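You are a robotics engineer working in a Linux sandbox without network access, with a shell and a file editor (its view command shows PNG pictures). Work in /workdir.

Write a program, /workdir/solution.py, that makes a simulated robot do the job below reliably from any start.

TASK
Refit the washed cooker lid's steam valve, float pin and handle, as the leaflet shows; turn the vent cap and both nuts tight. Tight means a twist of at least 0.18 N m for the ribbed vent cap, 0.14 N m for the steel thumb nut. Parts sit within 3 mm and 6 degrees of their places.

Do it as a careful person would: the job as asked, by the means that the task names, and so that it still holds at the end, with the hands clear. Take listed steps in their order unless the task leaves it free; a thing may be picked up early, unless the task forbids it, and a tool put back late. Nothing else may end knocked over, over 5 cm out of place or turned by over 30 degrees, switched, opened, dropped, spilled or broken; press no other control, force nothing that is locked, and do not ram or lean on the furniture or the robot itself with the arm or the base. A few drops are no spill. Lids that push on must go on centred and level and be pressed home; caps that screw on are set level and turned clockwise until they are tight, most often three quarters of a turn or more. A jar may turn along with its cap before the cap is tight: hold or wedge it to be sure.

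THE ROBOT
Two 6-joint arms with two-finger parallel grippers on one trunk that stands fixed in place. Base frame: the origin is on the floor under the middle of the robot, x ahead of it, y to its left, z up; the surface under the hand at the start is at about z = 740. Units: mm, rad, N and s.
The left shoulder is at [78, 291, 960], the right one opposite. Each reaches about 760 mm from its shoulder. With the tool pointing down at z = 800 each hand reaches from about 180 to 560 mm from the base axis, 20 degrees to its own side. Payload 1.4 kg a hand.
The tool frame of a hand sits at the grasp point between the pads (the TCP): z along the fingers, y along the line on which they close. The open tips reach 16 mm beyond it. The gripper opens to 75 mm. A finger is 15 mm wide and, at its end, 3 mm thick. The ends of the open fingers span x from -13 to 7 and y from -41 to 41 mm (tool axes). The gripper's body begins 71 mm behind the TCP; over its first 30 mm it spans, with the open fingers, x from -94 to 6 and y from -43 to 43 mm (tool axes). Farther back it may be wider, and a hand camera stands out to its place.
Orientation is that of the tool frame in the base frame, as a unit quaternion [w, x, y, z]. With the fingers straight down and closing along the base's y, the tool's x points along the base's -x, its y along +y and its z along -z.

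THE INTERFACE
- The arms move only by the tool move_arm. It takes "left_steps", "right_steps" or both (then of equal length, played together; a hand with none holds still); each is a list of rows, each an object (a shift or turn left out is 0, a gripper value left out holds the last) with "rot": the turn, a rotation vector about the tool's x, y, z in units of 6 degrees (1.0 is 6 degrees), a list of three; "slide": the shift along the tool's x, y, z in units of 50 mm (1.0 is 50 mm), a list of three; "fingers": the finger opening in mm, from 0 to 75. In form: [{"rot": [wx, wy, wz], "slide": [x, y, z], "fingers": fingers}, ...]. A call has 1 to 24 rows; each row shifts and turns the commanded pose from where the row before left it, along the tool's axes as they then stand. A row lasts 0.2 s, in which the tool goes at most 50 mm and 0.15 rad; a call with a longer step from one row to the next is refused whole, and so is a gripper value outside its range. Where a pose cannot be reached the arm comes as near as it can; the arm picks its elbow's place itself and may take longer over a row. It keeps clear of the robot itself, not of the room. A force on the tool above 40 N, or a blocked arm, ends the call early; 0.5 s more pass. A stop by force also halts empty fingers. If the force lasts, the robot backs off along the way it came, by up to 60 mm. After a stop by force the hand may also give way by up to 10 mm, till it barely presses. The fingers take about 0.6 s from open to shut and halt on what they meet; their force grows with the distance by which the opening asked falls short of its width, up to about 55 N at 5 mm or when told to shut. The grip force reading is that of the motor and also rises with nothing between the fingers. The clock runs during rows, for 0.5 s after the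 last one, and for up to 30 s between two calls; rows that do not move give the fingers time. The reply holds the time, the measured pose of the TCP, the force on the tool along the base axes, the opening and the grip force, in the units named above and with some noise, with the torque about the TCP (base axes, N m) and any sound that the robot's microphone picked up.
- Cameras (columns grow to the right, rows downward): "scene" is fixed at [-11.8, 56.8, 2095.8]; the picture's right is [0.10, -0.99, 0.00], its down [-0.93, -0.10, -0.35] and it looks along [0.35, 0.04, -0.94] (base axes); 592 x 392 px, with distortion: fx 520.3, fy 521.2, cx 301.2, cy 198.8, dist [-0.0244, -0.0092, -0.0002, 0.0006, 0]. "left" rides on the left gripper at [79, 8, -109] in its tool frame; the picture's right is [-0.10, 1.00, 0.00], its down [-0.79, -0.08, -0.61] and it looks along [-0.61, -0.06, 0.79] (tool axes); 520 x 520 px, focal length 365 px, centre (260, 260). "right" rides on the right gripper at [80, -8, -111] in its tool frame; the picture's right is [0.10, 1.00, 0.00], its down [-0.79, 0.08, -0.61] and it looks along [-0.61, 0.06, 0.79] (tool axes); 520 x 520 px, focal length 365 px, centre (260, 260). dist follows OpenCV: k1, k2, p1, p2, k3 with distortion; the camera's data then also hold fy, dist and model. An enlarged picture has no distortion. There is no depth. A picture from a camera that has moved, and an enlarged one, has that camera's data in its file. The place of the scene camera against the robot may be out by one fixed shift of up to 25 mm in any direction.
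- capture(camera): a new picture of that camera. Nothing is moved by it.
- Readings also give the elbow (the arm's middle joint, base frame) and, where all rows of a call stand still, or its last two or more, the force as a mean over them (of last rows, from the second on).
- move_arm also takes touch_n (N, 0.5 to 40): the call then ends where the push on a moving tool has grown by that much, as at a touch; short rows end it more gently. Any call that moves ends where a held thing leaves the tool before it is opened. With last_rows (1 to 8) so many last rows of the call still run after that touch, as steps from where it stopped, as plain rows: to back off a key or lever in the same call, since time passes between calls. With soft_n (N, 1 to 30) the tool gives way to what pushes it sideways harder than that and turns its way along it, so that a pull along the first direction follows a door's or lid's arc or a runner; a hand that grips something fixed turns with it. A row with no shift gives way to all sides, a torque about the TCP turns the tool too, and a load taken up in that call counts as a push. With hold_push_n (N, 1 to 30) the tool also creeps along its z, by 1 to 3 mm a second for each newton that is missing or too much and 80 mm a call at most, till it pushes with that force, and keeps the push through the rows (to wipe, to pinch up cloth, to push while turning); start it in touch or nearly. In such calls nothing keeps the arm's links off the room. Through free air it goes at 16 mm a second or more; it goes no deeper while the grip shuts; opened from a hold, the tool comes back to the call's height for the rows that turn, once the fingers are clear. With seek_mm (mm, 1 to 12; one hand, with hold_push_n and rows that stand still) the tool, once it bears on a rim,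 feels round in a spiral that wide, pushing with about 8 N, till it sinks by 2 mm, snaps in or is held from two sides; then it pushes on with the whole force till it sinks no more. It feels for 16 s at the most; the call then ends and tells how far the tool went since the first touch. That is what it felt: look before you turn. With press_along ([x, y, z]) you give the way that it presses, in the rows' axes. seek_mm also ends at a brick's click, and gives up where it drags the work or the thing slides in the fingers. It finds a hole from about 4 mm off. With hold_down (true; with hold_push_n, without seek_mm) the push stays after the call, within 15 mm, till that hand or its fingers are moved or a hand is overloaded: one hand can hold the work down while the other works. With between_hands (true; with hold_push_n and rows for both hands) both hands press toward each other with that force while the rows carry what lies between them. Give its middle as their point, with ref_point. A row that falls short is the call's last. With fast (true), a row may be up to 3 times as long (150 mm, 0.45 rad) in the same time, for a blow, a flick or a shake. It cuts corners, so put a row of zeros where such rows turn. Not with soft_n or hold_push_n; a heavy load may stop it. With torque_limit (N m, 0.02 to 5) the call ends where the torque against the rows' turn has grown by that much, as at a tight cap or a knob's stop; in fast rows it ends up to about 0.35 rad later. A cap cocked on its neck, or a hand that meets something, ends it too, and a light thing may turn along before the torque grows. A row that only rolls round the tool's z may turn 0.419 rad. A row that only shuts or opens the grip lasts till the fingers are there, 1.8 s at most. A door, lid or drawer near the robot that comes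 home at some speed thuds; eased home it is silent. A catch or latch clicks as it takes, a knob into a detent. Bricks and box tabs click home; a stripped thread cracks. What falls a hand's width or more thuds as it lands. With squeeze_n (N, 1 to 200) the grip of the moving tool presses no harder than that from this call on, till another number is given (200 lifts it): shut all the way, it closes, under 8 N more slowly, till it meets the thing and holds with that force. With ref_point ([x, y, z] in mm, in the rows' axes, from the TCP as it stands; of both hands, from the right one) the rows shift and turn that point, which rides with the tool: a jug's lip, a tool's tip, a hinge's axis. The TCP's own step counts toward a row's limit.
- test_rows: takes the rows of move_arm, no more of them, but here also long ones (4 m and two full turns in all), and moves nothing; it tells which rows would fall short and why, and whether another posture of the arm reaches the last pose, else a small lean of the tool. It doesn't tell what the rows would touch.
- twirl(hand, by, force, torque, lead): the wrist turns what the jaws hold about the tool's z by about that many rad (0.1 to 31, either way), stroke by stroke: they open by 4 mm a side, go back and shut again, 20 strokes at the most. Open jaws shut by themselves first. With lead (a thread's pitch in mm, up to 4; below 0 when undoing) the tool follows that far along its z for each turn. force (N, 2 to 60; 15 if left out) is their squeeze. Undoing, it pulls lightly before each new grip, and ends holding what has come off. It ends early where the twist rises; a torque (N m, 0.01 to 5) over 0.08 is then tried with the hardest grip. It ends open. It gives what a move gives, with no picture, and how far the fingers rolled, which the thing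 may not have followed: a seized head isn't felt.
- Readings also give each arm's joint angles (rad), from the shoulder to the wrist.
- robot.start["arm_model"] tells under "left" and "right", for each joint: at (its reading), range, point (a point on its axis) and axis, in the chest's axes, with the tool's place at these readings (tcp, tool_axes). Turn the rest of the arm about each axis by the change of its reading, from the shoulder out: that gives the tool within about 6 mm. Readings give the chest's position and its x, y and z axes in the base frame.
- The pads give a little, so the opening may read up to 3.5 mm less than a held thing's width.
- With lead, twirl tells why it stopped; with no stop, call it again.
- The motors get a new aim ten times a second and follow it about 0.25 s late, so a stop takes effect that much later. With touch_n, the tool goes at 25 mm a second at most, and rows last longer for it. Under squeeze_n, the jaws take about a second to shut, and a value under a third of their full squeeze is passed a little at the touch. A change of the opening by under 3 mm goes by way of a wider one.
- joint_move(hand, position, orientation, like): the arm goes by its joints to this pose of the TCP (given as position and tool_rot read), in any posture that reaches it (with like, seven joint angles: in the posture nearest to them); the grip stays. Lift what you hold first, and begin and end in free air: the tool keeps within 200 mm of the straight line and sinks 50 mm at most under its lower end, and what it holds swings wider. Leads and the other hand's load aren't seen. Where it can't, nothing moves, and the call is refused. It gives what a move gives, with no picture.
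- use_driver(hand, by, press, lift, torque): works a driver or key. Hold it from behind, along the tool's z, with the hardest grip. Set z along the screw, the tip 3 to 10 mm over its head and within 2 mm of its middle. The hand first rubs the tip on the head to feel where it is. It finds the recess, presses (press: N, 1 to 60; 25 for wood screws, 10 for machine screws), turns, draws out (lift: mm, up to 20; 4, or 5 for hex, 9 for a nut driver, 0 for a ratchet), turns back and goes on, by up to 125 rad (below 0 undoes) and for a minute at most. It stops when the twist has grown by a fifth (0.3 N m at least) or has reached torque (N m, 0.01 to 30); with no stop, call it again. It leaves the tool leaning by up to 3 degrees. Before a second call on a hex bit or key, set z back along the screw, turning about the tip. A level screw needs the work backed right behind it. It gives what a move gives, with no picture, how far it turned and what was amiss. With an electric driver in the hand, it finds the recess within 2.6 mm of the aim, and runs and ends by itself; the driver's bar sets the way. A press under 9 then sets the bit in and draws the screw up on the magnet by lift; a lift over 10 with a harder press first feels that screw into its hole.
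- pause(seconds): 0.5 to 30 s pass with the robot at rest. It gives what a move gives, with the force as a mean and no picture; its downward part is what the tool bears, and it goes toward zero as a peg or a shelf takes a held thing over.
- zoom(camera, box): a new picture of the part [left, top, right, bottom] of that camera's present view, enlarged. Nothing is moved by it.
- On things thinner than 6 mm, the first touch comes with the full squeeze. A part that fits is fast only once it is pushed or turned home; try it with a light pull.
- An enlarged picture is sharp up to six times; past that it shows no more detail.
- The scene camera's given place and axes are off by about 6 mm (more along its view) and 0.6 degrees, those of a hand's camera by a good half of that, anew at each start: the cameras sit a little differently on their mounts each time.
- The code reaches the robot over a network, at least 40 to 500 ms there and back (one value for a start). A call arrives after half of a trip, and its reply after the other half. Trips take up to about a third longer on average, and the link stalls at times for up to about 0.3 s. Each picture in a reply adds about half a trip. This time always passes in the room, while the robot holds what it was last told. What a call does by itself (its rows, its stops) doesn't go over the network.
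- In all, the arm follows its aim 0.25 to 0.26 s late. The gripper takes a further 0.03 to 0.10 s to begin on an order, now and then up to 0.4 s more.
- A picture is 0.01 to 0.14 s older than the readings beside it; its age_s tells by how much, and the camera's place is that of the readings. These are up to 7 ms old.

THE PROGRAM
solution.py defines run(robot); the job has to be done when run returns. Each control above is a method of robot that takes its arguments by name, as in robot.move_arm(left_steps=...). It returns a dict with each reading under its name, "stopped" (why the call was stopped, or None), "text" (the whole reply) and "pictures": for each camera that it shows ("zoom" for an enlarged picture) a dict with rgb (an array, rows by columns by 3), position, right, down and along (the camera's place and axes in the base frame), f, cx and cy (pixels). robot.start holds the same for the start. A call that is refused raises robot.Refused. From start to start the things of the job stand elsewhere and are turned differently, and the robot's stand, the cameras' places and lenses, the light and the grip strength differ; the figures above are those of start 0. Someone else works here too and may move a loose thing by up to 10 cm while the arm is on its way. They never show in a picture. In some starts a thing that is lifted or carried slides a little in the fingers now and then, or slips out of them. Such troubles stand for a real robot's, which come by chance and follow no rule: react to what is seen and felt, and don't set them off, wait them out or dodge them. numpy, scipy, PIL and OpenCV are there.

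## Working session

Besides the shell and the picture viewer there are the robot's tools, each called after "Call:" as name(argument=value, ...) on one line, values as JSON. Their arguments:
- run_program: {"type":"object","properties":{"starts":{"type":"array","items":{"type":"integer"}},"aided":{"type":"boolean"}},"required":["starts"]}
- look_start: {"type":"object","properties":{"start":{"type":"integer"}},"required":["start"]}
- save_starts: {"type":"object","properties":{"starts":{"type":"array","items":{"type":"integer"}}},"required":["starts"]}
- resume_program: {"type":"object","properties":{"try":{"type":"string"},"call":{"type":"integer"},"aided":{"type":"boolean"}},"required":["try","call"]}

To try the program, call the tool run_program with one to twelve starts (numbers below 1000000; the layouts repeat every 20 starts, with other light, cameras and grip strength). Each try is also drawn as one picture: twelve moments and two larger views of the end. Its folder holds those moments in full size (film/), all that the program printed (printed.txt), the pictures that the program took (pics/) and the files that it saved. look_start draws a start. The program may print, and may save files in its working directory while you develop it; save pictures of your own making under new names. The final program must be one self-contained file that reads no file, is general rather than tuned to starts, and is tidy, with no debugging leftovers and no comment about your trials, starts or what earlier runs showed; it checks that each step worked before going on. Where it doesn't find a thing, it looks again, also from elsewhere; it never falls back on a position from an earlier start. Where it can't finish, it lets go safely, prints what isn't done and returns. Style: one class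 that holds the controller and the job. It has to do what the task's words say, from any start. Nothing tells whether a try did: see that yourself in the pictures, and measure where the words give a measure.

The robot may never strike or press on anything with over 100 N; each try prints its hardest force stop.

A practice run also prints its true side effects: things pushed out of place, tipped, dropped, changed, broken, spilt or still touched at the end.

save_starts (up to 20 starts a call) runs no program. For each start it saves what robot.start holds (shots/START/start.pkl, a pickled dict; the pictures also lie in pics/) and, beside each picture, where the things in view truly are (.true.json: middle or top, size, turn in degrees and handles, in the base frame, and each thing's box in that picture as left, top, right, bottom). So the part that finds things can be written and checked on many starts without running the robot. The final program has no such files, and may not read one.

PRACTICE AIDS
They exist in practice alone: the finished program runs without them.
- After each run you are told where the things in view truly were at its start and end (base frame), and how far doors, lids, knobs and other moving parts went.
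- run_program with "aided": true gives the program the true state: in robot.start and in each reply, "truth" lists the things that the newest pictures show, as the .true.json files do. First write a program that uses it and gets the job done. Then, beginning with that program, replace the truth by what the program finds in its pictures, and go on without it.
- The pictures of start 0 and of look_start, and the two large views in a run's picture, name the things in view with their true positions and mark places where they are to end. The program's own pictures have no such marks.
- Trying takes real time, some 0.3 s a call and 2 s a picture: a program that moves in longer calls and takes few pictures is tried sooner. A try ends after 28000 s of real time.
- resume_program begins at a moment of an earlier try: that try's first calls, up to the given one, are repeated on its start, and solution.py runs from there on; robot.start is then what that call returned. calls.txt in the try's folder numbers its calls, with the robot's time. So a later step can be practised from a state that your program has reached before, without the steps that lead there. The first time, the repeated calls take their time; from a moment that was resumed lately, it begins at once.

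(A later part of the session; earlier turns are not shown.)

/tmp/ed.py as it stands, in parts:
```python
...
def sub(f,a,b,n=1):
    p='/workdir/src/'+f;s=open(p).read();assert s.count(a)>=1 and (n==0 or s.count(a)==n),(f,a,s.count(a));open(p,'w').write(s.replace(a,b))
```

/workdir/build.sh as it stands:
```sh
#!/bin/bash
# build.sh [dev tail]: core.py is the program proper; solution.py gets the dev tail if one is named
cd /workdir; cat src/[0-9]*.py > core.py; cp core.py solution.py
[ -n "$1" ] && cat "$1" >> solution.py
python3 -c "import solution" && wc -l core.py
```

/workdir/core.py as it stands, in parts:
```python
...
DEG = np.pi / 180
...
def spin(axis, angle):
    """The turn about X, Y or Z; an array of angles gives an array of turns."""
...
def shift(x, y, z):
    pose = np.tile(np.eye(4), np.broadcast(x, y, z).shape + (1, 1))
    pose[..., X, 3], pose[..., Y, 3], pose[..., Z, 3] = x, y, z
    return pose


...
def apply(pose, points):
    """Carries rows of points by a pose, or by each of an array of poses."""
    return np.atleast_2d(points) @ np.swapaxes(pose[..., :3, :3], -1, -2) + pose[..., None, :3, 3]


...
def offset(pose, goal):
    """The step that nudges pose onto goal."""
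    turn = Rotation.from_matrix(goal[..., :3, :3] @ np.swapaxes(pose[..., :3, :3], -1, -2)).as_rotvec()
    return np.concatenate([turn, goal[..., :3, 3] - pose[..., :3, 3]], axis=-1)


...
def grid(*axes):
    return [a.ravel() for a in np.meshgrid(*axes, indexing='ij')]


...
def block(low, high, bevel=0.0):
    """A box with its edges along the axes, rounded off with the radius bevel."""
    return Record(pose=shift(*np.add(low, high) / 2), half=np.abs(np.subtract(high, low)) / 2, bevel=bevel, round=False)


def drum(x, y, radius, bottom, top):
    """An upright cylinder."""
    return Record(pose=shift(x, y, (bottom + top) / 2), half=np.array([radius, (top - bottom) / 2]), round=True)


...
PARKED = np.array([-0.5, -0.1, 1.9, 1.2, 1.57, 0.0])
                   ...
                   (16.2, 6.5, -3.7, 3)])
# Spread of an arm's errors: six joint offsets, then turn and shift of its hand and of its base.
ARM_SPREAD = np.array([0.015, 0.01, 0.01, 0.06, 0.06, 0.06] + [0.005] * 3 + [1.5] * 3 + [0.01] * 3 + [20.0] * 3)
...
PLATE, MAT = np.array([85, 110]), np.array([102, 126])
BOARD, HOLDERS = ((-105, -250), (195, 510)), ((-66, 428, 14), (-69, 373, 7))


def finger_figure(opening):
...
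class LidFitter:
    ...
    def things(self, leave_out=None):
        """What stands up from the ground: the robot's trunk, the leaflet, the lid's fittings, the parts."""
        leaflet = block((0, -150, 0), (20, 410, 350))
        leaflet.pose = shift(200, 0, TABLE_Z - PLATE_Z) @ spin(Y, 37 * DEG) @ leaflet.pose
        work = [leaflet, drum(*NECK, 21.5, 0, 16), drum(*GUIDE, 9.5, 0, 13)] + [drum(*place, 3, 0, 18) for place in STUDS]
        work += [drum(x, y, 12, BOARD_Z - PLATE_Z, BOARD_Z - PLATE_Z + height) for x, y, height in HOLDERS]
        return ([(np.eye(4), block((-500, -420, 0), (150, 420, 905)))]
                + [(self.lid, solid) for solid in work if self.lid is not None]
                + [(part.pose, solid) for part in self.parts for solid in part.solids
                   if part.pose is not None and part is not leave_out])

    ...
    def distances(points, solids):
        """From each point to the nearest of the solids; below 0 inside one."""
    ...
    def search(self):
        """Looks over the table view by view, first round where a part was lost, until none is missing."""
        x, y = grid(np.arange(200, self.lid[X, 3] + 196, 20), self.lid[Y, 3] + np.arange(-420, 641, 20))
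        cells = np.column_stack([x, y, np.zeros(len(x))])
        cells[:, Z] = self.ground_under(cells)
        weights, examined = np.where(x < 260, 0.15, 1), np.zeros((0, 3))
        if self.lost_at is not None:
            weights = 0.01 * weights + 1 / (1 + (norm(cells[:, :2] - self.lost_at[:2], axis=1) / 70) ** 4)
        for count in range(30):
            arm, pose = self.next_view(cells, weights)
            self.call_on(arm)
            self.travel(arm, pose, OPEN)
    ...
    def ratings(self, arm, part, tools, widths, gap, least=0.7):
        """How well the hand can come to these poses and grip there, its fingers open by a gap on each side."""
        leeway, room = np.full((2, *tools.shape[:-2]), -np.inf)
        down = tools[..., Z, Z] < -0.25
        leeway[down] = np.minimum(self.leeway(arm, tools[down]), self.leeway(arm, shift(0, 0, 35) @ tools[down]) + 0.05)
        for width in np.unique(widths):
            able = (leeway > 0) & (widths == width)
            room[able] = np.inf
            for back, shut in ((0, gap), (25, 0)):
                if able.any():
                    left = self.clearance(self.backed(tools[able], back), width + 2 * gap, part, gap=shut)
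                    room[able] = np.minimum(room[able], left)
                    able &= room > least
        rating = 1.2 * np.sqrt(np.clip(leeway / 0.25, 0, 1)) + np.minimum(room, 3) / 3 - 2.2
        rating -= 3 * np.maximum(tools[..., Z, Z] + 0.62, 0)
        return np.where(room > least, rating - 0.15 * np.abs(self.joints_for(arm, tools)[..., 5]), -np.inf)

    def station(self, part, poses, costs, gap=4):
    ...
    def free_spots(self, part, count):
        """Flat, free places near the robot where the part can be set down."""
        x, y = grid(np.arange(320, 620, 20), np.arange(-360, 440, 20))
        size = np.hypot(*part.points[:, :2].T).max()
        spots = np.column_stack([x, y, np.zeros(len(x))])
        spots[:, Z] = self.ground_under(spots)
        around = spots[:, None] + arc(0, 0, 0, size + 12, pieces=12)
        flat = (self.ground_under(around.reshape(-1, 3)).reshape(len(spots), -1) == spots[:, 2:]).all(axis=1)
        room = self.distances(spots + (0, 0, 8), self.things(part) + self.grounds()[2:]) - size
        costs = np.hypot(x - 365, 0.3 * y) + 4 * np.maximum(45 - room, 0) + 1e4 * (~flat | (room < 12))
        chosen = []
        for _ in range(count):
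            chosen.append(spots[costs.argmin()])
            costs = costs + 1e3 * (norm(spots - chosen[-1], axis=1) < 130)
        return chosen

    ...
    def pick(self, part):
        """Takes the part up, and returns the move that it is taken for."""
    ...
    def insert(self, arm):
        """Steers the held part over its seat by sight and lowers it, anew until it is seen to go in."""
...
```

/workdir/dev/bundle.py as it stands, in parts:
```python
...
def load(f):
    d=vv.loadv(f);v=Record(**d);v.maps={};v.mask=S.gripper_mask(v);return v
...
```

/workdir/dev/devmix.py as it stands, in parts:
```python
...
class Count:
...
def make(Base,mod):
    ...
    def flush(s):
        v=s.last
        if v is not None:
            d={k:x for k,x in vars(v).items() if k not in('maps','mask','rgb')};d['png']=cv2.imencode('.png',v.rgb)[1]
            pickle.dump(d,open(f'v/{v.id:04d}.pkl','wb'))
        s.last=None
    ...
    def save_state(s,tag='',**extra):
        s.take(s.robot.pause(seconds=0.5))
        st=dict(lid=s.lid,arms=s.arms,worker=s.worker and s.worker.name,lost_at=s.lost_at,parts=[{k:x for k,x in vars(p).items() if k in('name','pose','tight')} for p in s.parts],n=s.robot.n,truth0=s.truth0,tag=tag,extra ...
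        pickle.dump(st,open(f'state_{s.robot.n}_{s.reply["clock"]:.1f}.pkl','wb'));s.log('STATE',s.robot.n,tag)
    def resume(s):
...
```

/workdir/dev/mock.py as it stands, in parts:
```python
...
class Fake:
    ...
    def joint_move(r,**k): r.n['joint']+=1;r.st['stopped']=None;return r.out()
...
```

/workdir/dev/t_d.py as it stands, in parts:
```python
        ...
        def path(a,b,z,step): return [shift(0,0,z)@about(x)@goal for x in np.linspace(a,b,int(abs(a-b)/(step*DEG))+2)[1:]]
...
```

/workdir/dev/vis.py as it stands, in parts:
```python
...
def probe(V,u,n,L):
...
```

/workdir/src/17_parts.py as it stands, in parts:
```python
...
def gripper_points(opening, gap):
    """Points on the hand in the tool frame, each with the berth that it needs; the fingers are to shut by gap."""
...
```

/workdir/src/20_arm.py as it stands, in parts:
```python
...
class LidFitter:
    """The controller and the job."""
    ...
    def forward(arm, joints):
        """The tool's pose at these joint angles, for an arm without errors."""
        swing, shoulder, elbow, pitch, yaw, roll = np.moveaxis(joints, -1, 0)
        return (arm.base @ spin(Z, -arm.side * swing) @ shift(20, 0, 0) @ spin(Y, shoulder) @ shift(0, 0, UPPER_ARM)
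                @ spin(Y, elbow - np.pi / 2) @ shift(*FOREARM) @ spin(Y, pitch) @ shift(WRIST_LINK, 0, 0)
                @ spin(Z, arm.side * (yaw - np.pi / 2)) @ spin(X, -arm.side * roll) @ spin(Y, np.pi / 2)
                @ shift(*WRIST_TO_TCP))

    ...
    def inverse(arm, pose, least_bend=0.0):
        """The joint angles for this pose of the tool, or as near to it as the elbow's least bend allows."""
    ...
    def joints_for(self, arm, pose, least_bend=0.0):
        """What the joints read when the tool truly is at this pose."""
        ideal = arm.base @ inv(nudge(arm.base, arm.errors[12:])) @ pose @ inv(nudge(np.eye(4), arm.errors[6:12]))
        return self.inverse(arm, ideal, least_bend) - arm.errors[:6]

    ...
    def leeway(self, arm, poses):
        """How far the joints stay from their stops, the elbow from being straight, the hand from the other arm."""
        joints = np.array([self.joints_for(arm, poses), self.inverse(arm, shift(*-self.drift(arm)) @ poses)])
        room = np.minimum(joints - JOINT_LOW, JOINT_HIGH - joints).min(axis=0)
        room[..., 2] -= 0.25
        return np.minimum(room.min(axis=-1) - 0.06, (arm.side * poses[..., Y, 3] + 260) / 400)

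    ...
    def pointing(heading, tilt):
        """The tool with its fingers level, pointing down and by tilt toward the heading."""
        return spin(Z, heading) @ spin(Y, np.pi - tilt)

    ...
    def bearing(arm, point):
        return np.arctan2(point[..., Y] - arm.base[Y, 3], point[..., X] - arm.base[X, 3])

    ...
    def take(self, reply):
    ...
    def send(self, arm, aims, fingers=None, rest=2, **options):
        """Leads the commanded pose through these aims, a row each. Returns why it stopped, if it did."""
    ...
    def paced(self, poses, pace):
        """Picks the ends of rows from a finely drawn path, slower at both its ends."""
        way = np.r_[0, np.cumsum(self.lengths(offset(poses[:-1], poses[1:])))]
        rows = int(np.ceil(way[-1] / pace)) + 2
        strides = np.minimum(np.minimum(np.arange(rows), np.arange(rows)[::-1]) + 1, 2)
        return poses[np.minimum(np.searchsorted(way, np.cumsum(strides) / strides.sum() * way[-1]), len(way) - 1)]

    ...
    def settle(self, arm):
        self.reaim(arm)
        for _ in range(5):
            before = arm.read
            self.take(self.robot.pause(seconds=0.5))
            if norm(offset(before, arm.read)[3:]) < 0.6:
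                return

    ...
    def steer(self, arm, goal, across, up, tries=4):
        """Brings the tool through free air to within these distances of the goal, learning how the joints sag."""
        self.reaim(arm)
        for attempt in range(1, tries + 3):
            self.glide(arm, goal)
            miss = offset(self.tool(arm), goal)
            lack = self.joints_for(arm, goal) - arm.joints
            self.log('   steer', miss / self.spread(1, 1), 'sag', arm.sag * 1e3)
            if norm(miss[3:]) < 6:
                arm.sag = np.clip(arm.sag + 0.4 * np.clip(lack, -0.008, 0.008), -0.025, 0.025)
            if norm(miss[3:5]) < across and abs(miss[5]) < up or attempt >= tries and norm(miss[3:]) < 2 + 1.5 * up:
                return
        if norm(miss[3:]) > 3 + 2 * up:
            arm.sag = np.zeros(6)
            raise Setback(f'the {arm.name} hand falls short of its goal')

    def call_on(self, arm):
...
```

```bash
cd /workdir; cat > dev/t_why.py <<'EOF'


import time,sys,os,re,traceback; sys.path.insert(0,'/workdir/dev')
import devmix
def run(robot):
    class F(devmix.make(LidFitter,globals())):
        def advance(s,part):
            s.step=part.name;s.save_state(part.name);super().advance(part)
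        def log(s,*a):
            super().log(*a)
            if a[0]=='SETBACK': raise TimeoutError('dev limit')
        def reaim(s,arm):
            o=np.roll(Rotation.from_matrix(arm.aim[:3, :3]).as_quat(), 1)
            try: s.take(s.robot.joint_move(hand=arm.name, position=arm.aim[:3, 3].tolist(), orientation=o.tolist(),like=list(s.reply[f'{arm.name}_joint angles'])))
            except s.robot.Refused as e: s.log('REFUSED',e,'aim joints',s.inverse(arm,arm.aim),'joints',arm.joints,'aim',arm.aim[:3,3],'read',arm.read[:3,3],repr(s.reply['text']))
        def steer(s,*a):
            try: return super().steer(*a)
            except Setback: s.log('TEXT',repr(s.reply['text']));raise
    s=F(robot);s.resume()
    try: s.pick(s.parts[5]) if 0 else s.advance(s.parts[5])
    except Exception: s.log(traceback.format_exc())
    finally: s.flush()
EOF
./build.sh dev/t_why.py
```

```text
1532 core.py
```

Call:
resume_program(try="036_start91", call=488)

```text
start 91: the program ran to its end; ended at 782 s after 32 calls; force stops 0; side effects: rl bow is still touched; picture: runs/037_start91/film.png
truly, at the start (base frame, mm): orange sealing ring middle [297.0, 216.0, 744.0], turned -27.0 degrees; steam valve body middle [522.0, 175.0, 766.0], turned 143.0 degrees; steel valve ball middle [458.0, 426.0, 760.0], turned 69.0 degrees; red float pin middle [361.0, 83.0, 751.0], turned -56.0 degrees; bow handle middle [356.0, -219.0, 750.0], turned -104.0 degrees; ribbed vent cap middle [468.0, 277.0, 771.0], turned -50.0 degrees; steel thumb nut middle [539.0, -329.0, 747.0], turned -150.0 degrees; steel thumb nut middle [350.0, -22.0, 747.0], turned 23.0 degrees; spare cooker lid middle [515.0, -33.0, 776.0], turned -90.0 degrees; grey work board middle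 [560.0, 97.0, 755.0], turned -90.0 degrees
truly, at the end (base frame, mm): orange sealing ring middle [555.0, 1.0, 782.0], turned -119.0 degrees; steam valve body middle [556.0, 1.0, 792.0], turned 127.0 degrees; steel valve ball middle [556.0, 1.0, 809.0], turned 26.0 degrees; red float pin middle [553.0, -89.0, 790.0], turned -87.0 degrees; bow handle middle [296.0, -280.0, 794.0], turned 160.0 degrees; ribbed vent cap middle [556.0, 1.0, 805.0], turned -82.0 degrees; steel thumb nut middle [539.0, -329.0, 747.0], turned -150.0 degrees; steel thumb nut middle [350.0, -22.0, 747.0], turned 23.0 degrees; spare cooker lid middle [515.0, -33.0, 776.0], turned -91.0 degrees
```

```bash
cd /workdir; cat runs/037_start91/log.txt | cut -c1-1800
```

```text
[0 0s] RESUME /workdir/runs/036_start91/state_488_727.2.pkl 725.6
[489 1s] STATE 489 handle
[489 8s] PLAN handle right -2.67 relay 12.0 7
[493 19s]   sight handle 0.74 [-1.02  0.93  4.62  2.89 21.98 -1.23]
[493 25s] PLAN handle right -3.05 relay 12.0 7
[497 34s]   sight handle 0.84 [ 2.11 -1.51 -0.06  0.09 -0.12 -1.65]
[499 36s]    steer [-0.13 -0.07  0.08  1.   -1.5  -0.47] sag [-0.27  1.09 -0.03  2.72 -4.31  2.51]
[500 37s]   sight handle 0.74 [ 0.39 -0.34  0.05  0.87  0.47 -0.2 ]
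[502 39s]    steer [ 0.21 -0.41  0.13  1.45  0.52  0.74] sag [-2.11  2.4  -0.88  1.71 -3.3   0.18]
[503 40s]    steer [-0.32 -0.07 -0.22  0.58 -0.13  0.65] sag [-2.15  0.57 -0.78  0.39 -4.53 -0.77]
[505 42s]    steer [ 0.03  0.23  0.32  0.37  0.12 -0.66] sag [-1.2  -0.19 -1.66  1.85 -2.37  1.79]
[506 43s]   clamp 11.0 56.1
[508 47s]   hold handle 0.8 [ 0.99 -0.08  0.66 -0.24  0.42 -0.87] [  3.36 -33.62  13.71]
[509 52s] REFUSED it found no way there; nothing moved aim joints [-0.7   0.72  2.26  0.58  0.33 -0.54] joints [-0.58  0.56  2.28  0.64  0.53 -0.37] aim [ 308.65 -312.61  805.05] read [ 297.1 -293.6  818.6] "clock: 765.7\nleft_position: [268.5, 413.4, 981.1]\nleft_tool_rot: [0.068, -0.246, 0.967, 0.016]\nleft_contact_force: [-0.2, 0.8, 0.2]\nleft_moment: [0.01, -0.05, -0.02]\nleft_opening: 74.7\nleft_finger_force: 0.0\nleft_joint angles: [-0.501, -0.094, 0.0, 1.895, 1.201, 1.567, -0.002]\nleft_elbow: [57.9, 296.7, 1218.8]\nright_position: [297.1, -293.6, 818.6]\nright_tool_rot: [0.094, 0.174, 0.842, 0.502]\nright_contact_force: [0.8, -0.2, 0.3]\nright_moment: [-0.02, 0.07, -0.03]\nright_opening: 11.0\nright_finger_force: 56.4\nright_joint angles: [-0.579, 0.559, 0.0, 2.281, 0.634, 0.532, -0.365]\nright_elbow: [194.7, -386.9, 1185.0]\nright hand out of reach, approached as far as the arm can: row 18 (row 18: the arm would meet the robot's body; short by 7.0 mm and 0.07 rad)\nright joints allow a turn about the tool's z of: [2.618, 0.0]\nchest position: [-0.1, 0.0, 960.0]\nchest axes: [[1.0, 0.0, 0.0], [0.0, 1.0, 0.0], [0.0, 0.0, 1.0]]"
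[511 55s]   hold handle 0.82 [ 0.1   0.29  0.04  0.54  0.4  -1.02] [  3.91 -33.22  12.69]
[512 57s] REFUSED it found no way there; nothing moved aim joints [-0.7   0.72  2.26  0.56  0.33 -0.53] joints [-0.58  0.56  2.28  0.64  0.53 -0.37] aim [ 309.45 -312.17  804.54] read [ 297.1 -293.6  818.6] "clock: 769.2\nleft_position: [268.4, 413.4, 981.1]\nleft_tool_rot: [0.068, -0.246, 0.967, 0.016]\nleft_contact_force: [0.0, 0.7, -0.5]\nleft_mean force: [0.09, -0.05, -0.06]\nleft_moment: [0.0, -0.01, -0.01]\nleft_opening: 74.7\nleft_finger_force: 0.0\nleft_joint angles: [-0.501, -0.094, 0.0, 1.895, 1.201, 1.567, -0.002]\nleft_elbow: [57.9, 296.7, 1218.8]\nright_position: [297.1, -293.6, 818.6]\nright_tool_rot: [0.094, 0.174, 0.842, 0.502]\nright_contact_force: [-0.4, 1.2, 0.9]\nright_mean force: [0.15, 0.32, 0.44]\nright_moment: [0.02, -0.01, 0.01]\nright_opening: 10.9\nright_finger_force: 56.0\nright_joint angles: [-0.581, 0.559, 0.0, 2.281, 0.634, 0.532, -0.365]\nright_elbow: [194.7, -386.9, 1185.0]\nright joints allow a turn about the tool's z of: [2.618, 0.0]\nchest position: [-0.1, 0.0, 960.0]\nchest axes: [[1.0, 0.0, 0.0], [0.0, 1.0, 0.0], [0.0, 0.0, 1.0]]"
[513 59s] REFUSED it found no way there; nothing moved aim joints [-0.7   0.72  2.26  0.56  0.33 -0.53] joints [-0.58  0.56  2.28  0.64  0.53 -0.37] aim [ 309.45 -312.17  804.54] read [ 297.  -293.6  818.6] 'clock: 770.4\nleft_position: [268.4, 413.4, 981.1]\nleft_tool_rot: [0.068, -0.246, 0.967, 0.016]\nleft_contact_force: [0.0, -0.2, 0.0]\nleft_mean force: [0.13, 0.12, -0.07]\nleft_moment: [0.0, -0.04, -0.02]\nleft_opening: 74.7\nleft_finger_force: 0.1\nleft_joint angles: [-0.501, -0.094, 0.0, 1.895, 1.201, 1.567, -0.002]\nleft_elbow: [57.9, 296.7, 1218.8]\nright_position: [297.0, -293.6, 818.6]\nright_tool_rot: [0.094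, 0.174, 0.842, 0.502]\nright_contact_force: [-0.4, 0.6, 0.4]\nright_mean force: [-0.02, 0.01, 0.32]\nright_moment: [-0.04, 0.01, 0.03]\nright_opening: 10.9\nright_finger_force: 56.5\nright_joint angles: [-0.581, 0.559, 0.0, 2.281, 0.634, 0.532, -0.365]\nright_elbow: [194.7, -386.9, 1185.0]\nchest position: [-0.1, 0.0, 960.0]\nchest axes: [[1.0, 0.0, 0.0], [0.0, 1.0, 0.0], [0.0, 0.0, 1.0]]'
[514 61s]    steer [  9.48 -14.1  -10.5   18.76 -21.1  -27.68] sag [-0.88  2.58 -3.73  2.61 -2.61 -0.12]
[515 65s]    steer [  9.63 -13.95 -10.36  18.1  -21.01 -27.08] sag [-0.88  2.58 -3.73  2.61 -2.61 -0.12]
[516 69s]    steer [  9.69 -14.12 -10.43  18.22 -20.74 -26.92] sag [-0.88  2.58 -3.73  2.61 -2.61 -0.12]
[517 72s]    steer [  9.68 -14.19 -10.68  19.63 -21.18 -26.71] sag [-0.88  2.58 -3.73  2.61 -2.61 -0.12]
[517 72s] TEXT "clock: 782.0\nleft_position: [268.4, 413.3, 981.1]\nleft_tool_rot: [0.068, -0.246, 0.967, 0.016]\nleft_contact_force: [-0.5, 0.5, -0.2]\nleft_moment: [0.01, 0.0, -0.03]\nleft_opening: 74.7\nleft_finger_force: 0.1\nleft_joint angles: [-0.501, -0.094, 0.0, 1.895, 1.201, 1.567, -0.002]\nleft_elbow: [57.9, 296.7, 1218.8]\nright_position: [292.3, -291.7, 807.7]\nright_tool_rot: [0.065, 0.169, 0.858, 0.48]\nright_contact_force: [0.2, 1.4, 0.6]\nright_moment: [0.0, 0.01, -0.01]\nright_opening: 10.9\nright_finger_force: 55.4\nright_joint angles: [-0.552, 0.581, 0.0, 2.269, 0.634, 0.599, -0.347]\nright_elbow: [200.5, -389.2, 1182.7]\nright joints allow a turn about the tool's z of: [2.618, 0.0]\nchest position: [-0.1, 0.0, 960.0]\nchest axes: [[1.0, 0.0, 0.0], [0.0, 1.0, 0.0], [0.0, 0.0, 1.0]]"
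[517 72s] Traceback (most recent call last):
  File "solution.py", line 1552, in run
    try: s.pick(s.parts[5]) if 0 else s.advance(s.parts[5])
                                      ~~~~~~~~~^^^^^^^^^^^^
  File "solution.py", line 1540, in advance
    s.step=part.name;s.save_state(part.name);super().advance(part)
                                             ~~~~~~~~~~~~~~~^^^^^^
  File "solution.py", line 1469, in advance
    return self.set_down(move.arm, move.end.poses, move.end.costs)
           ~~~~~~~~~~~~~^^^^^^^^^^^^^^^^^^^^^^^^^^^^^^^^^^^^^^^^^^
  File "solution.py", line 1264, in set_down
    self.steer(arm, shift(0, 0, 7) @ goal, 4, 1.5, 2)
    ~~~~~~~~~~^^^^^^^^^^^^^^^^^^^^^^^^^^^^^^^^^^^^^^^
  File "solution.py", line 1549, in steer
    try: return super().steer(*a)
                ~~~~~~~~~~~~~^^^^
  File "solution.py", line 496, in steer
    raise Setback(f'the {arm.name} hand falls short of its goal')
<run_path>.Setback: the right hand falls short of its goal
```

```bash
cd /workdir; cat > dev/t_probe.py <<'EOF'


import time,sys,os,re,traceback,pickle
def run(robot):
    s=LidFitter(robot);rng=np.random.default_rng(1);out=[]
    arm=s.arms[1]
    # park the other arm, and stand at a neutral place
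    s.send(s.arms[0],s.paced(s.forward(s.arms[0],np.linspace(s.inverse(s.arms[0],s.arms[0].aim),PARKED,200)),40))
    s.send(arm,s.paced(s.forward(arm,np.linspace(s.inverse(arm,arm.aim),np.array([0,0.4,1.6,1.1,1.57,0]),200)),40))
    s.settle(arm)
    j0=s.inverse(arm,arm.aim)
    n=0
    while n<260:
        pos=rng.uniform((190,-520,750),(330,50,860))
        g=shift(*pos)@s.pointing(s.bearing(arm,pos)+rng.uniform(-100,100)*DEG,rng.uniform(-40,55)*DEG)@spin(X,rng.uniform(-75,75)*DEG*(rng.random()<0.6))
        if g[Z,Z]>-0.25: continue
        path=shift(np.linspace(110,0,12),0,0)@g
        if s.leeway(arm,path).min()<0: continue
        n+=1
        first=s.forward(arm,np.linspace(j0,s.inverse(arm,path[0]),9))
        P=np.vstack([arm.aim[None],first[1:-1],path])
        rows=[{'rot': (st[:3] / (6 * DEG)).tolist(), 'slide': (st[3:] / 50).tolist()} for st in offset(np.eye(4), inv(P[:-1]) @ P[1:])]
        try: r=robot.test_rows(right_steps=rows);t=r['text']
        except robot.Refused as e: t='REFUSED '+str(e)
        out.append((P,t))
        if n<12: print(pos,t)
    pickle.dump(out,open('probe.pkl','wb'))
EOF
./build.sh dev/t_probe.py
```

```text
1532 core.py
```

Call:
run_program(starts=[0])

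```text
start 0: the program ran to its end; ended at 54 s after 264 calls; force stops 0; side effects: none; picture: runs/038_start0/film.png
truly, at the start (base frame, mm): orange sealing ring middle [334.0, 97.0, 744.0], turned -85.0 degrees; steam valve body middle [637.0, 426.0, 766.0], turned -74.0 degrees; steel valve ball middle [426.0, 461.0, 748.0], turned 12.0 degrees; red float pin middle [405.0, 407.0, 748.0], turned 89.0 degrees; bow handle middle [472.0, -286.0, 760.0], turned -148.0 degrees; ribbed vent cap middle [676.0, 314.0, 771.0], turned -179.0 degrees; steel thumb nut middle [534.0, -176.0, 759.0], turned -73.0 degrees; steel thumb nut middle [397.0, 31.0, 747.0], turned 97.0 degrees; spare cooker lid middle [565.0, 17.0, 776.0], turned -90.0 degrees; grey work board middle [610.0, 147.0, 755.0], turned -90.0 degrees
truly, at the end (base frame, mm): orange sealing ring middle [334.0, 97.0, 744.0], turned -85.0 degrees; steam valve body middle [637.0, 426.0, 766.0], turned -74.0 degrees; red float pin middle [405.0, 407.0, 748.0], turned 89.0 degrees; bow handle middle [472.0, -286.0, 760.0], turned -148.0 degrees; ribbed vent cap middle [676.0, 314.0, 771.0], turned -179.0 degrees; steel thumb nut middle [534.0, -176.0, 759.0], turned -73.0 degrees; steel thumb nut middle [397.0, 31.0, 747.0], turned 97.0 degrees; spare cooker lid middle [565.0, 17.0, 776.0], turned -90.0 degrees
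[261.65502746  21.76430691 765.8575574 ] right hand would fall short: row 17, 18, 19 (row 17: the arm would meet the robot's body; short by 5.0 mm and 0.0 rad; no clear posture reaches the last pose from here; it does with the tool turned by [-0.105, 0.506, -0.07] rad about the base axes)
[ 247.28787909 -206.73159803  753.03150246] every row is in reach
[ 232.4472761 -261.506203   764.7445867] every row is in reach
[ 229.25722612 -243.44114457  857.88109198] every row is in reach
[212.49128123  32.85748553 806.76754441] every row is in reach
[ 273.01174253 -371.74445479  842.38696731] every row is in reach
[290.78731369 -43.72554659 781.00656101] right hand would fall short: row 19 (row 19: the arm would meet the robot's body; short by 7.0 mm and 0.0 rad; no clear posture reaches the last pose from here; it does with the tool turned by [-0.14, 0.209, -0.07] rad about the base axes)
[ 211.07347626 -245.13893873  848.41874484] right hand would fall short: row 16, 17, 18, 19 (row 16: the arm would meet the robot's body; short by 8.0 mm and 0.0 rad; no clear posture reaches the last pose from here; it does with the tool turned by [-0.506, -0.035, -0.14] rad about the base axes)
[318.67240675 -48.70956215 847.40722934] every row is in reach
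[ 306.37847685 -484.25078413  840.80365947] every row is in reach
[ 215.00006294 -294.13398754  750.64070546] right hand would fall short: row 18, 19 (row 18: the arm would meet the robot's body; short by 11.0 mm and 0.0 rad; no clear posture reaches the last pose from here; it does with the tool turned by [0.0, 0.262, 0.0] rad about the base axes)
```

```bash
cd /workdir; cat > /tmp/pr.py <<'EOF'
import pickle,re,numpy as np,sys
sys.path.insert(0,'/workdir');import core as c
import matplotlib; matplotlib.use('Agg'); import matplotlib.pyplot as plt
EOF
python3 /tmp/pr.py 2>&1 | tail -1
cat > /tmp/pr.py <<'EOF'
import pickle,re,numpy as np,sys
np.set_printoptions(precision=0,suppress=True,linewidth=200)
sys.path.insert(0,'/workdir');import core as c
D=pickle.load(open('/workdir/runs/038_start0/probe.pkl','rb'))
from collections import Counter
print(Counter(re.sub(r'[-\d.]+','',t.split('(')[1].split(';')[0]) if '(' in t else t for P,t in D))
B=[];G=[]
for P,t in D:
    m=re.search(r'\(row (\d+): the arm would meet the robot.s body; short by ([\d.]+) mm and ([\d.]+)',t)
    if 'every' in t: G+=list(P[8:])
    if m:
        k=int(m[1]);sh=float(m[2])
        if k>8: 
            G+=list(P[8:k]);B.append(c.shift(min(sh,10),0,0)@P[k])
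B=np.array(B);G=np.array(G);pickle.dump((B,G),open('/tmp/BG.pkl','wb'))
print(len(B),len(G))
for b in B[np.argsort(B[:,1,3])]:
    print(b[:3,3],'cam',c.apply(b,(80,-8,-111))[0],'back',c.apply(b,(-94,0,-86))[0],'wrist',c.apply(b,(-44,0,-166))[0])
EOF
python3 /tmp/pr.py
```

```text
ModuleNotFoundError: No module named 'matplotlib'
Counter({'every row is in reach': 213, "row : the arm would meet the robot's body": 47})
45 2931
[ 291. -463.  799.] cam [ 188. -391.  855.] back [ 242. -558.  867.] wrist [ 173. -513.  913.]
[ 324. -446.  846.] cam [ 188. -429.  839.] back [ 296. -518.  947.] wrist [ 202. -506.  951.]
[ 224. -437.  815.] cam [ 261. -369.  927.] back [ 171. -517.  899.] wrist [ 198. -477.  980.]
[ 223. -404.  781.] cam [ 198. -350.  905.] back [ 255. -507.  849.] wrist [ 245. -474.  937.]
[ 221. -401.  805.] cam [ 238. -266.  822.] back [ 221. -402.  933.] wrist [ 238. -310.  950.]
[ 256. -394.  823.] cam [ 185. -357.  934.] back [ 214. -511.  853.] wrist [ 168. -492.  933.]
[ 286. -350.  819.] cam [ 189. -253.  821.] back [ 352. -265.  887.] wrist [ 291. -193.  887.]
[ 231. -335.  810.] cam [ 228. -258.  923.] back [ 224. -431.  894.] wrist [ 227. -383.  975.]
[ 235. -294.  751.] cam [ 173. -243.  862.] back [ 301. -361.  837.] wrist [ 266. -325.  917.]
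[ 317. -277.  752.] cam [ 188. -307.  786.] back [ 336. -401.  774.] wrist [ 250. -427.  803.]
[ 267. -248.  764.] cam [ 182. -188.  853.] back [ 322. -294.  869.] wrist [ 270. -251.  936.]
[ 249. -245.  848.] cam [ 143. -262.  933.] back [ 316. -240.  957.] wrist [ 246. -245. 1020.]
[ 221. -238.  823.] cam [ 163. -354.  867.] back [ 276. -239.  938.] wrist [ 235. -315.  975.]
[ 244. -210.  772.] cam [ 333. -210.  876.] back [220. -91. 810.] wrist [276. -87. 887.]
[ 203. -204.  766.] cam [ 113. -203.  870.] back [ 288. -212.  861.] wrist [ 231. -207.  936.]
[ 227. -200.  817.] cam [ 267. -288.  914.] back [ 199. -125.  917.] wrist [ 221. -184.  988.]
[ 209. -194.  789.] cam [ 123. -147.  885.] back [ 274. -237.  890.] wrist [ 221. -202.  960.]
[ 252. -194.  820.] cam [184. -82. 859.] back [ 263. -214.  945.] wrist [ 222. -136.  978.]
[ 251. -184.  751.] cam [ 281. -257.  863.] back [225. -92. 835.] wrist [ 238. -139.  916.]
[ 305. -178.  808.] cam [ 183. -154.  866.] back [345. -89. 889.] wrist [263. -63. 929.]
[ 309. -175.  778.] cam [ 186. -115.  789.] back [ 316. -150.  902.] wrist [ 236. -103.  915.]
[ 287. -151.  807.] cam [ 328. -176.  935.] back [201. -77. 864.] wrist [221. -95. 955.]
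[ 276. -145.  763.] cam [163. -67. 766.] back [ 267. -138.  890.] wrist [193. -80. 898.]
[ 208. -129.  845.] cam [ 291. -235.  872.] back [ 203. -121.  972.] wrist [ 254. -196.  996.]
[ 264. -116.  772.] cam [ 350. -158.  870.] back [206. -57. 869.] wrist [259. -87. 942.]
[ 239. -103.  756.] cam [ 184. -201.  835.] back [272. -53. 869.] wrist [ 232. -114.  928.]
[ 227. -102.  771.] cam [140. -60. 867.] back [282.  11. 793.] wrist [222.  47. 856.]
[239. -89. 814.] cam [ 168. -142.  918.] back [251.  11. 892.] wrist [198. -18. 965.]
[313. -77. 765.] cam [187. -25. 780.] back [312. -77. 893.] wrist [229. -37. 909.]
[315. -72. 756.] cam [187. -41. 791.] back [339. -47. 879.] wrist [254. -19. 907.]
[321. -51. 792.] cam [189. -86. 804.] back [317. -52. 920.] wrist [226. -70. 934.]
[325. -51. 811.] cam [189. -33. 814.] back [310. -66. 937.] wrist [218. -49. 946.]
[298. -44. 781.] cam [184. -34. 856.] back [355. -53. 895.] wrist [280. -41. 952.]
[278.  -4. 752.] cam [155. -64. 750.] back [263. -10. 878.] wrist [176. -46. 883.]
[216.  -4. 852.] cam [244. -38. 982.] back [189. 110. 904.] wrist [202.  90. 995.]
[238.   3. 755.] cam [ 319. -107.  756.] back [227. -22. 879.] wrist [ 278. -102.  885.]
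[254.  20. 856.] cam [204. -36. 970.] back [207. 127. 905.] wrist [165.  94. 983.]
[287.  22. 766.] cam [341.  -3. 889.] back [195.  80. 834.] wrist [225.  61. 921.]
[316.  23. 841.] cam [188. -19. 865.] back [304.  79. 955.] wrist [214.  57. 975.]
[271.  29. 809.] cam [301. -67. 902.] back [209.  82. 907.] wrist [222.  16. 974.]
[286.  40. 796.] cam [339. -83. 827.] back [186.  -2. 862.] wrist [215. -90. 882.]
[300.  40. 755.] cam [306.  27. 892.] back [192. 102. 780.] wrist [187.  92. 874.]
[303.  43. 795.] cam [188. -22. 834.] back [327.  44. 920.] wrist [248.   5. 953.]
[296.  45. 802.] cam [299. -73. 872.] back [189.  63. 868.] wrist [183. -18. 915.]
[309.  46. 852.] cam [191. -23. 845.] back [265.  80. 967.] wrist [180.  40. 965.]
```

```bash
cd /workdir; cat > /tmp/pr2.py <<'EOF'
import pickle,re,numpy as np,sys
np.set_printoptions(precision=0,suppress=True,linewidth=200)
sys.path.insert(0,'/workdir');import core as c
B,G=pickle.load(open('/tmp/BG.pkl','rb'))
pts=c.gripper_points(75,0)
def cl(P,S): return (c.LidFitter.distances(c.apply(P,pts[:,:3]),[(np.eye(4),s) for s in S])-pts[:,3])
for X0,Y0,Z0,R in [(150,420,905,0),(170,430,905,0),(170,430,905,110),(175,435,905,120),(180,440,905,130),(180,440,930,130),(180,440,1000,0),(180,440,905,140)]:
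    S=[c.block((-500,-Y0,0),(X0,Y0,Z0))]+([c.drum(60,-300,R,0,1050)] if R else [])
    b=cl(B,S);g=cl(G,S).min(axis=1)
    print(X0,Y0,Z0,R,'bad passed',(b.min(axis=1)>0.7).sum(),np.sort(b.min(axis=1))[::-1][:14],'good barred',(g<0.7).mean().round(3))
S=[c.block((-500,-440,0),(180,440,905)),c.drum(60,-300,130,0,1050)]
b=cl(B,S)
for P,x in zip(B,b):
    if x.min()>-3: print(P[:3,3],x.min().round(),pts[x.argmin()],'cam',c.apply(P,(80,-8,-111))[0],'back',c.apply(P,(-94,0,-86))[0],'wrist',c.apply(P,(-44,0,-166))[0])
EOF
python3 /tmp/pr2.py
```

```text
150 420 905 0 bad passed 33 [18. 17. 17. 16. 15. 15. 13. 13. 12. 12. 12. 12. 12. 11.] good barred 0.042
170 430 905 0 bad passed 1 [12. -2. -3. -3. -4. -5. -5. -5. -6. -7. -7. -8. -8. -8.] good barred 0.1
170 430 905 110 bad passed 0 [-2. -3. -3. -4. -5. -5. -5. -6. -7. -7. -8. -8. -8. -8.] good barred 0.106
175 435 905 120 bad passed 0 [ -7.  -8.  -8.  -9. -10. -10. -10. -11. -12. -12. -13. -13. -13. -14.] good barred 0.129
180 440 905 130 bad passed 0 [-12. -13. -13. -14. -15. -15. -15. -16. -17. -17. -18. -18. -18. -19.] good barred 0.158
180 440 930 130 bad passed 0 [-12. -13. -13. -14. -15. -15. -15. -17. -18. -18. -18. -19. -19. -20.] good barred 0.175
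180 440 1000 0 bad passed 0 [-13. -13. -14. -15. -15. -15. -18. -18. -18. -18. -18. -19. -20. -21.] good barred 0.191
180 440 905 140 bad passed 0 [-12. -13. -14. -15. -15. -15. -16. -17. -17. -18. -18. -18. -19. -19.] good barred 0.172
```

```bash
cd /workdir; cat dev/pl2.py; (OMP_NUM_THREADS=1 timeout 560 python3 dev/pl2.py 1 3 4 6 9 11 13 17 > /tmp/pl_before.txt 2>&1; tail -80 /tmp/pl_before.txt)
```

```text
# pl2.py N.. : planner with the poses found in run 031 where they agree with the truth
import sys,pickle,time,glob;sys.path.insert(0,'/workdir/dev');sys.path.insert(0,'/workdir')
from core import *
import core,truthinit
np.set_printoptions(precision=2,suppress=True,linewidth=200)
def ht(T): return f"h{np.arctan2(-T[0,1],T[1,1])/DEG:.0f} t{np.arctan2(np.cross(T[:3,1],[0,0,1])@T[:3,2],-T[2,2])/DEG:.0f}"+(f" c{np.arcsin(T[2,1])/DEG:.0f}" if abs(T[2,1])>.1 else '')
def setup(n):
    s=LidFitter(Record(start=pickle.load(open(f'/workdir/shots/{n}/start.pkl','rb'))));s.lid=shift(*truthinit.LIDS[n],PLATE_Z);truthinit.init(s,vars(core),n)
    for p in s.parts:
        c=apply(p.pose,p.middle)[0];g=s.ground_under(c[None])[0];p.pose=shift(0,0,max(0,g-apply(p.pose,p.points)[:,2].min()))@p.pose
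    for d in glob.glob('/workdir/runs/03[1-9]_start*'):
        if int(d.split('start')[1])%20!=n: continue
        for f in glob.glob(d+'/state_*.pkl'):
            st=pickle.load(open(f,'rb'))
            if st['tag'] not in('found','sealing ring'): continue
            for p in s.parts:
                for q in st['parts']:
                    if q['pose'] is None or q['name'].split()[-1]!=p.kind: continue
                    e=apply(p.pose,p.middle)[0]-apply(q['pose'],p.middle)[0]
                    if norm(e[:2])<28 and abs(e[2])<3 and abs(lean(q['pose'])-lean(p.pose))<(.6 if p.kind in('ring','cap','body') else .2): p.pose=shift(*e[:2],0)@q['pose']
    import os
    if os.environ.get('PITCH'):
        for a in s.arms: a.errors[3]=float(os.environ['PITCH'])*DEG;a.errors[15:]-=s.drift(a)
    else:
      for f in sorted(glob.glob('/workdir/runs/03[1-9]_start*/state_*.pkl'))[::-1]:
        if int(f.split('start')[1].split('/')[0])%20==n:
            for a,b in zip(s.arms,pickle.load(open(f,'rb'))['arms']): a.errors=b.errors;a.errors[15:]-=s.drift(a)
            break
    return s
def story(s,p,show=False):
    o=[]
    for k in range(5):
        try: m=s.plan(p)
        except Setback as e: o.append(f'FAIL@{p.pose[:3,3].round()} l{lean(p.pose)/DEG:.0f} ax{p.pose[:3,2].round(1)}');break
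        G=m.grasp;L=[l for l in p.likenesses if np.abs(p.grasps-inv(l)@G).max(axis=(1,2)).min()<1e-6][0];g=inv(L)@G
        r=s.ratings(m.arm,p,m.end.poses@g,np.array(m.width),4)-m.end.costs;E=m.end.poses[r.argmax()]
        if show or m.value<-1.8 or not m.final or o: o.append(f"{m.arm.name[0]} {m.value:.1f} w{m.width:.0f}+{m.gap} {ht(p.pose@m.grasp)}>{ht(E@g)}"+('' if m.final else f" @{E[0,3]:.0f},{E[1,3]:.0f},{lean(E)/DEG:.0f}"))
        if m.final: break
        p.pose=m.end.poses[len(p.leans)//2]
    p.pose=s.lid@p.seat
    if p.twist:
        s.log=lambda *a:o.append(f'stroke {a[1][0]} {a[2]} t{a[4]}') if a[2]<100 else 0
        try: s.plan_stroke(p)
        except Setback: o.append('NOSTROKE')
    return o
if __name__=='__main__':
  for n in map(int,sys.argv[1:]):
    s=setup(n);out=[];t0=time.time()
    for p in s.parts:
        o=story(s,p)
        if o: out.append(p.name.split()[-1]+': '+' / '.join(o))
    print(n,f'{time.time()-t0:.0f}s',' | '.join(out),flush=True)
1 7s 
3 31s nut: l -2.4 w22+7 h-27 t41 c15>h75 t-50
4 7s ring: l -2.2 w55+7 h61 t53>h-30 t50 | cap: stroke l 67.5 t55 | pin: l -0.3 w16+7 h-0 t20>h-45 t20 @360,0,0 / r -1.4 w16+7 h45 t40>h15 t40
6 7s 
9 6s 
11 13s handle: r -2.6 w12+7 h76 t15>h0 t15 c72 @320,-306,18 / r -0.3 w18+7 h-0 t10>h90 t10
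13 8s 
17 8s pin: l -1.9 w16+7 h-60 t50>h-45 t50
```

```bash
cd /workdir; cp core.py dev/core_038.py; (OMP_NUM_THREADS=1 python3 dev/pl2.py 0 2 5 7 8 10 12 14 15 16 18 19 >> /tmp/pl_before.txt 2>&1); cd /tmp; cat > /tmp/e1.py <<'EOF'
from ed import sub
sub('10_head.py',"""BOARD, HOLDERS = ((-105, -250), (195, 510)), ((-66, 428, 14), (-69, 373, 7))
""","""BOARD, HOLDERS = ((-105, -250), (195, 510)), ((-66, 428, 14), (-69, 373, 7))
TABLE_CORNER = np.array([-385, -440])
""")
sub('10_head.py',"""# Spread of an arm's errors""","""TRUNK = [block((-500, -435, 0), (175, 435, 905)), drum(60, 300, 115, 0, 1050), drum(60, -300, 115, 0, 1050)]
# Spread of an arm's errors""")
sub('40_room.py',"""        return ([(np.eye(4), block((-500, -420, 0), (150, 420, 905)))]
""","""        return ([(np.eye(4), solid) for solid in TRUNK]
""")
sub('45_search.py',"""        x, y = grid(np.arange(200, self.lid[X, 3] + 196, 20), self.lid[Y, 3] + np.arange(-420, 641, 20))
""","""        near, right = self.lid[:2, 3] + TABLE_CORNER + 20
        x, y = grid(np.arange(max(near, 200), self.lid[X, 3] + 196, 20), np.arange(right, self.lid[Y, 3] + 641, 20))
""")
sub('50_plan.py',"""        room = self.distances(spots + (0, 0, 8)""","""        flat &= (around[..., :2] > self.lid[:2, 3] + TABLE_CORNER).all(axis=(1, 2))
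        room = self.distances(spots + (0, 0, 8)""")
sub('50_plan.py',"""        return np.where(room > least, rating - 0.15 * np.abs(self.joints_for(arm, tools)[..., 5]), -np.inf)
""","""        joints = self.joints_for(arm, tools)
        for posture in arm.missed:
            rating -= np.exp(-(norm(joints - posture, axis=-1) / 0.25) ** 2)
        return np.where(room > least, rating - 0.15 * np.abs(joints[..., 5]), -np.inf)
""")
sub('50_plan.py','''        """How well the hand can come to these poses and grip there, its fingers open by a gap on each side."""
''','''        """How well the hand can come to these poses and grip there, its fingers open by a gap on each side.

        Postures that the arm has fallen short of count less.
        """
''')
sub('20_arm.py',"""            arm.sag = np.zeros(6)
            raise""","""            arm.sag = np.zeros(6)
            arm.missed.append(self.joints_for(arm, goal))
            raise""")
sub('20_arm.py' if 0 else '17_parts.py' if 0 else '20_arm.py',"","",0) if 0 else None
EOF
python3 e1.py; cd /workdir; grep -n "calibrated=False" src/*
```

```text
src/20_arm.py:16:                            joints=np.zeros(6), calibrated=False)Traceback (most recent call last):
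  File "/tmp/e1.py", line 2, in <module>
    sub('10_head.py',"""BOARD, HOLDERS = ((-105, -250), (195, 510)), ((-66, 428, 14), (-69, 373, 7))
    ~~~^^^^^^^^^^^^^^^^^^^^^^^^^^^^^^^^^^^^^^^^^^^^^^^^^^^^^^^^^^^^^^^^^^^^^^^^^^^^^^^^^^^^^^^^^^^^^
    ""","""BOARD, HOLDERS = ((-105, -250), (195, 510)), ((-66, 428, 14), (-69, 373, 7))
    ^^^^^^^^^^^^^^^^^^^^^^^^^^^^^^^^^^^^^^^^^^^^^^^^^^^^^^^^^^^^^^^^^^^^^^^^^^^^^^^^^^^
    TABLE_CORNER = np.array([-385, -440])
    ^^^^^^^^^^^^^^^^^^^^^^^^^^^^^^^^^^^^^
    """)
    ^^^^
  File "/tmp/ed.py", line 3, in sub
    p='/workdir/src/'+f;s=open(p).read();assert s.count(a)>=1 and (n==0 or s.count(a)==n),(f,a,s.count(a));open(p,'w').write(s.replace(a,b))
                                                ^^^^^^^^^^^^^^^^^^^^^^^^^^^^^^^^^^^^^^^^^
AssertionError: ('10_head.py', 'BOARD, HOLDERS = ((-105, -250), (195, 510)), ((-66, 428, 14), (-69, 373, 7))\n', 0)
```

```bash
cd /workdir; grep -n "HOLDERS =\|^# Spread of" src/*; cd /tmp; sed -i "s/'10_head.py'/'15_things.py'/; \$d" e1.py; cat >> e1.py <<'EOF'
sub('20_arm.py',"joints=np.zeros(6), calibrated=False)","joints=np.zeros(6), missed=[], calibrated=False)")
EOF
python3 e1.py; cd /workdir; ./build.sh; (OMP_NUM_THREADS=1 python3 dev/pl2.py 1 3 4 6 9 11 13 17 > /tmp/pl_a1.txt 2>&1 & OMP_NUM_THREADS=1 python3 dev/pl2.py 0 2 5 7 8 10 12 14 15 16 18 19 > /tmp/pl_a2.txt 2>&1; wait); cat /tmp/pl_before.txt; echo; cat /tmp/pl_a1.txt /tmp/pl_a2.txt
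```

```text
src/15_things.py:15:# Spread of an arm's errors: six joint offsets, then turn and shift of its hand and of its base.
src/15_things.py:22:BOARD, HOLDERS = ((-105, -250), (195, 510)), ((-66, 428, 14), (-69, 373, 7))
1543 core.py
1 7s 
3 31s nut: l -2.4 w22+7 h-27 t41 c15>h75 t-50
4 7s ring: l -2.2 w55+7 h61 t53>h-30 t50 | cap: stroke l 67.5 t55 | pin: l -0.3 w16+7 h-0 t20>h-45 t20 @360,0,0 / r -1.4 w16+7 h45 t40>h15 t40
6 7s 
9 6s 
11 13s handle: r -2.6 w12+7 h76 t15>h0 t15 c72 @320,-306,18 / r -0.3 w18+7 h-0 t10>h90 t10
13 8s 
17 8s pin: l -1.9 w16+7 h-60 t50>h-45 t50
0 31s pin: l -1.7 w16+7 h-2 t-1>h-120 t0 @366,130,90 / l -2.3 w16+7 h-120 t-40>h-30 t50
2 8s pin: l -2.2 w16+7 h60 t55>h-45 t55
5 8s 
7 10s 
8 22s ring: l -1.2 w55+7 h-0 t10>h-45 t10 @360,0,0 / r -3.1 w55+7 h45 t50>h15 t55 | body: r -1.8 w34+7 h46 t55>h15 t55 | ball: r -2.3 w16+7 h60 t48>h15 t53 | cap: r -2.3 w52+7 h45 t60>h30 t60 / stroke r 52.5 t60 | pin: l -3.5 w16+7 h-15 t55>h-45 t55 @360,0,0 / r -1.6 w16+7 h45 t50>h15 t50 | nut: stroke l 90.0 t60 | nut: r -3.6 w22+7 h-1 t45>h15 t45 / stroke r 97.5 t45
10 9s 
12 9s 
14 36s nut: r -2.1 w22+7 h-64 t32 c14>h90 t30 c15 @360,132,90 / l -1.7 w22+7 h90 t-35>h-15 t55
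15 45s pin: l -1.5 w16+7 h-3 t-2>h-60 t0 @326,-70,90 / r -2.3 w16+7 h120 t-40>h15 t50
16 13s pin: l -2.3 w16+7 h-15 t55>h-45 t55 | nut: r -2.0 w22+7 h7 t46>h150 t-45 | nut: r -2.5 w22+4 h14 t40>h15 t40
18 8s 
19 32s nut: r -3.3 w22+7 h-0 t50>h90 t-22 c-15 @359,7,107 / r -1.6 w22+7 h90 t50>h-75 t-40

1 6s 
3 36s nut: l -2.4 w22+7 h-27 t41 c15>h75 t-50
4 11s ring: l -2.2 w55+7 h61 t53>h-30 t50 | cap: stroke l 67.5 t55 | pin: l -0.3 w16+7 h-0 t20>h-45 t20 @360,0,0 / r -1.4 w16+7 h45 t40>h15 t40
6 8s 
9 7s 
11 15s handle: r -2.6 w12+7 h76 t15>h0 t15 c72 @320,-306,18 / r -0.3 w18+7 h-0 t10>h90 t10
13 8s 
17 7s pin: l -1.9 w16+7 h-60 t50>h-45 t50
0 36s pin: l -1.7 w16+7 h-2 t-1>h-120 t0 @366,130,90 / l -2.3 w16+7 h-120 t-40>h-30 t50
2 8s pin: l -2.2 w16+7 h60 t55>h-45 t55
5 7s 
7 10s 
8 20s ring: l -1.2 w55+7 h-0 t10>h-45 t10 @360,0,0 / r -3.1 w55+7 h45 t50>h15 t55 | body: r -1.8 w34+7 h46 t55>h15 t55 | ball: r -2.3 w16+7 h60 t48>h15 t53 | cap: r -2.3 w52+7 h45 t60>h30 t60 / stroke r 52.5 t60 | pin: l -3.5 w16+7 h-15 t55>h-45 t55 @360,0,0 / r -1.6 w16+7 h45 t50>h15 t50 | nut: stroke l 90.0 t60 | nut: r -3.6 w22+7 h-1 t45>h15 t45 / stroke r 97.5 t45
10 7s 
12 8s 
14 34s nut: r -2.1 w22+7 h-64 t32 c14>h90 t30 c15 @360,132,90 / l -1.7 w22+7 h90 t-35>h-15 t55
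15 29s pin: l -2.7 w16+7 h-3 t48>h-120 t-40 @360,80,0 / r -1.1 w16+7 h45 t25>h15 t25
16 13s pin: l -2.3 w16+7 h-15 t55>h-45 t55 | nut: r -2.0 w22+7 h7 t46>h150 t-45 | nut: r -2.5 w22+4 h14 t40>h15 t40
18 8s 
19 36s nut: r -3.3 w22+7 h-0 t50>h90 t-22 c-15 @359,7,107 / r -1.6 w22+7 h90 t50>h-75 t-40
```

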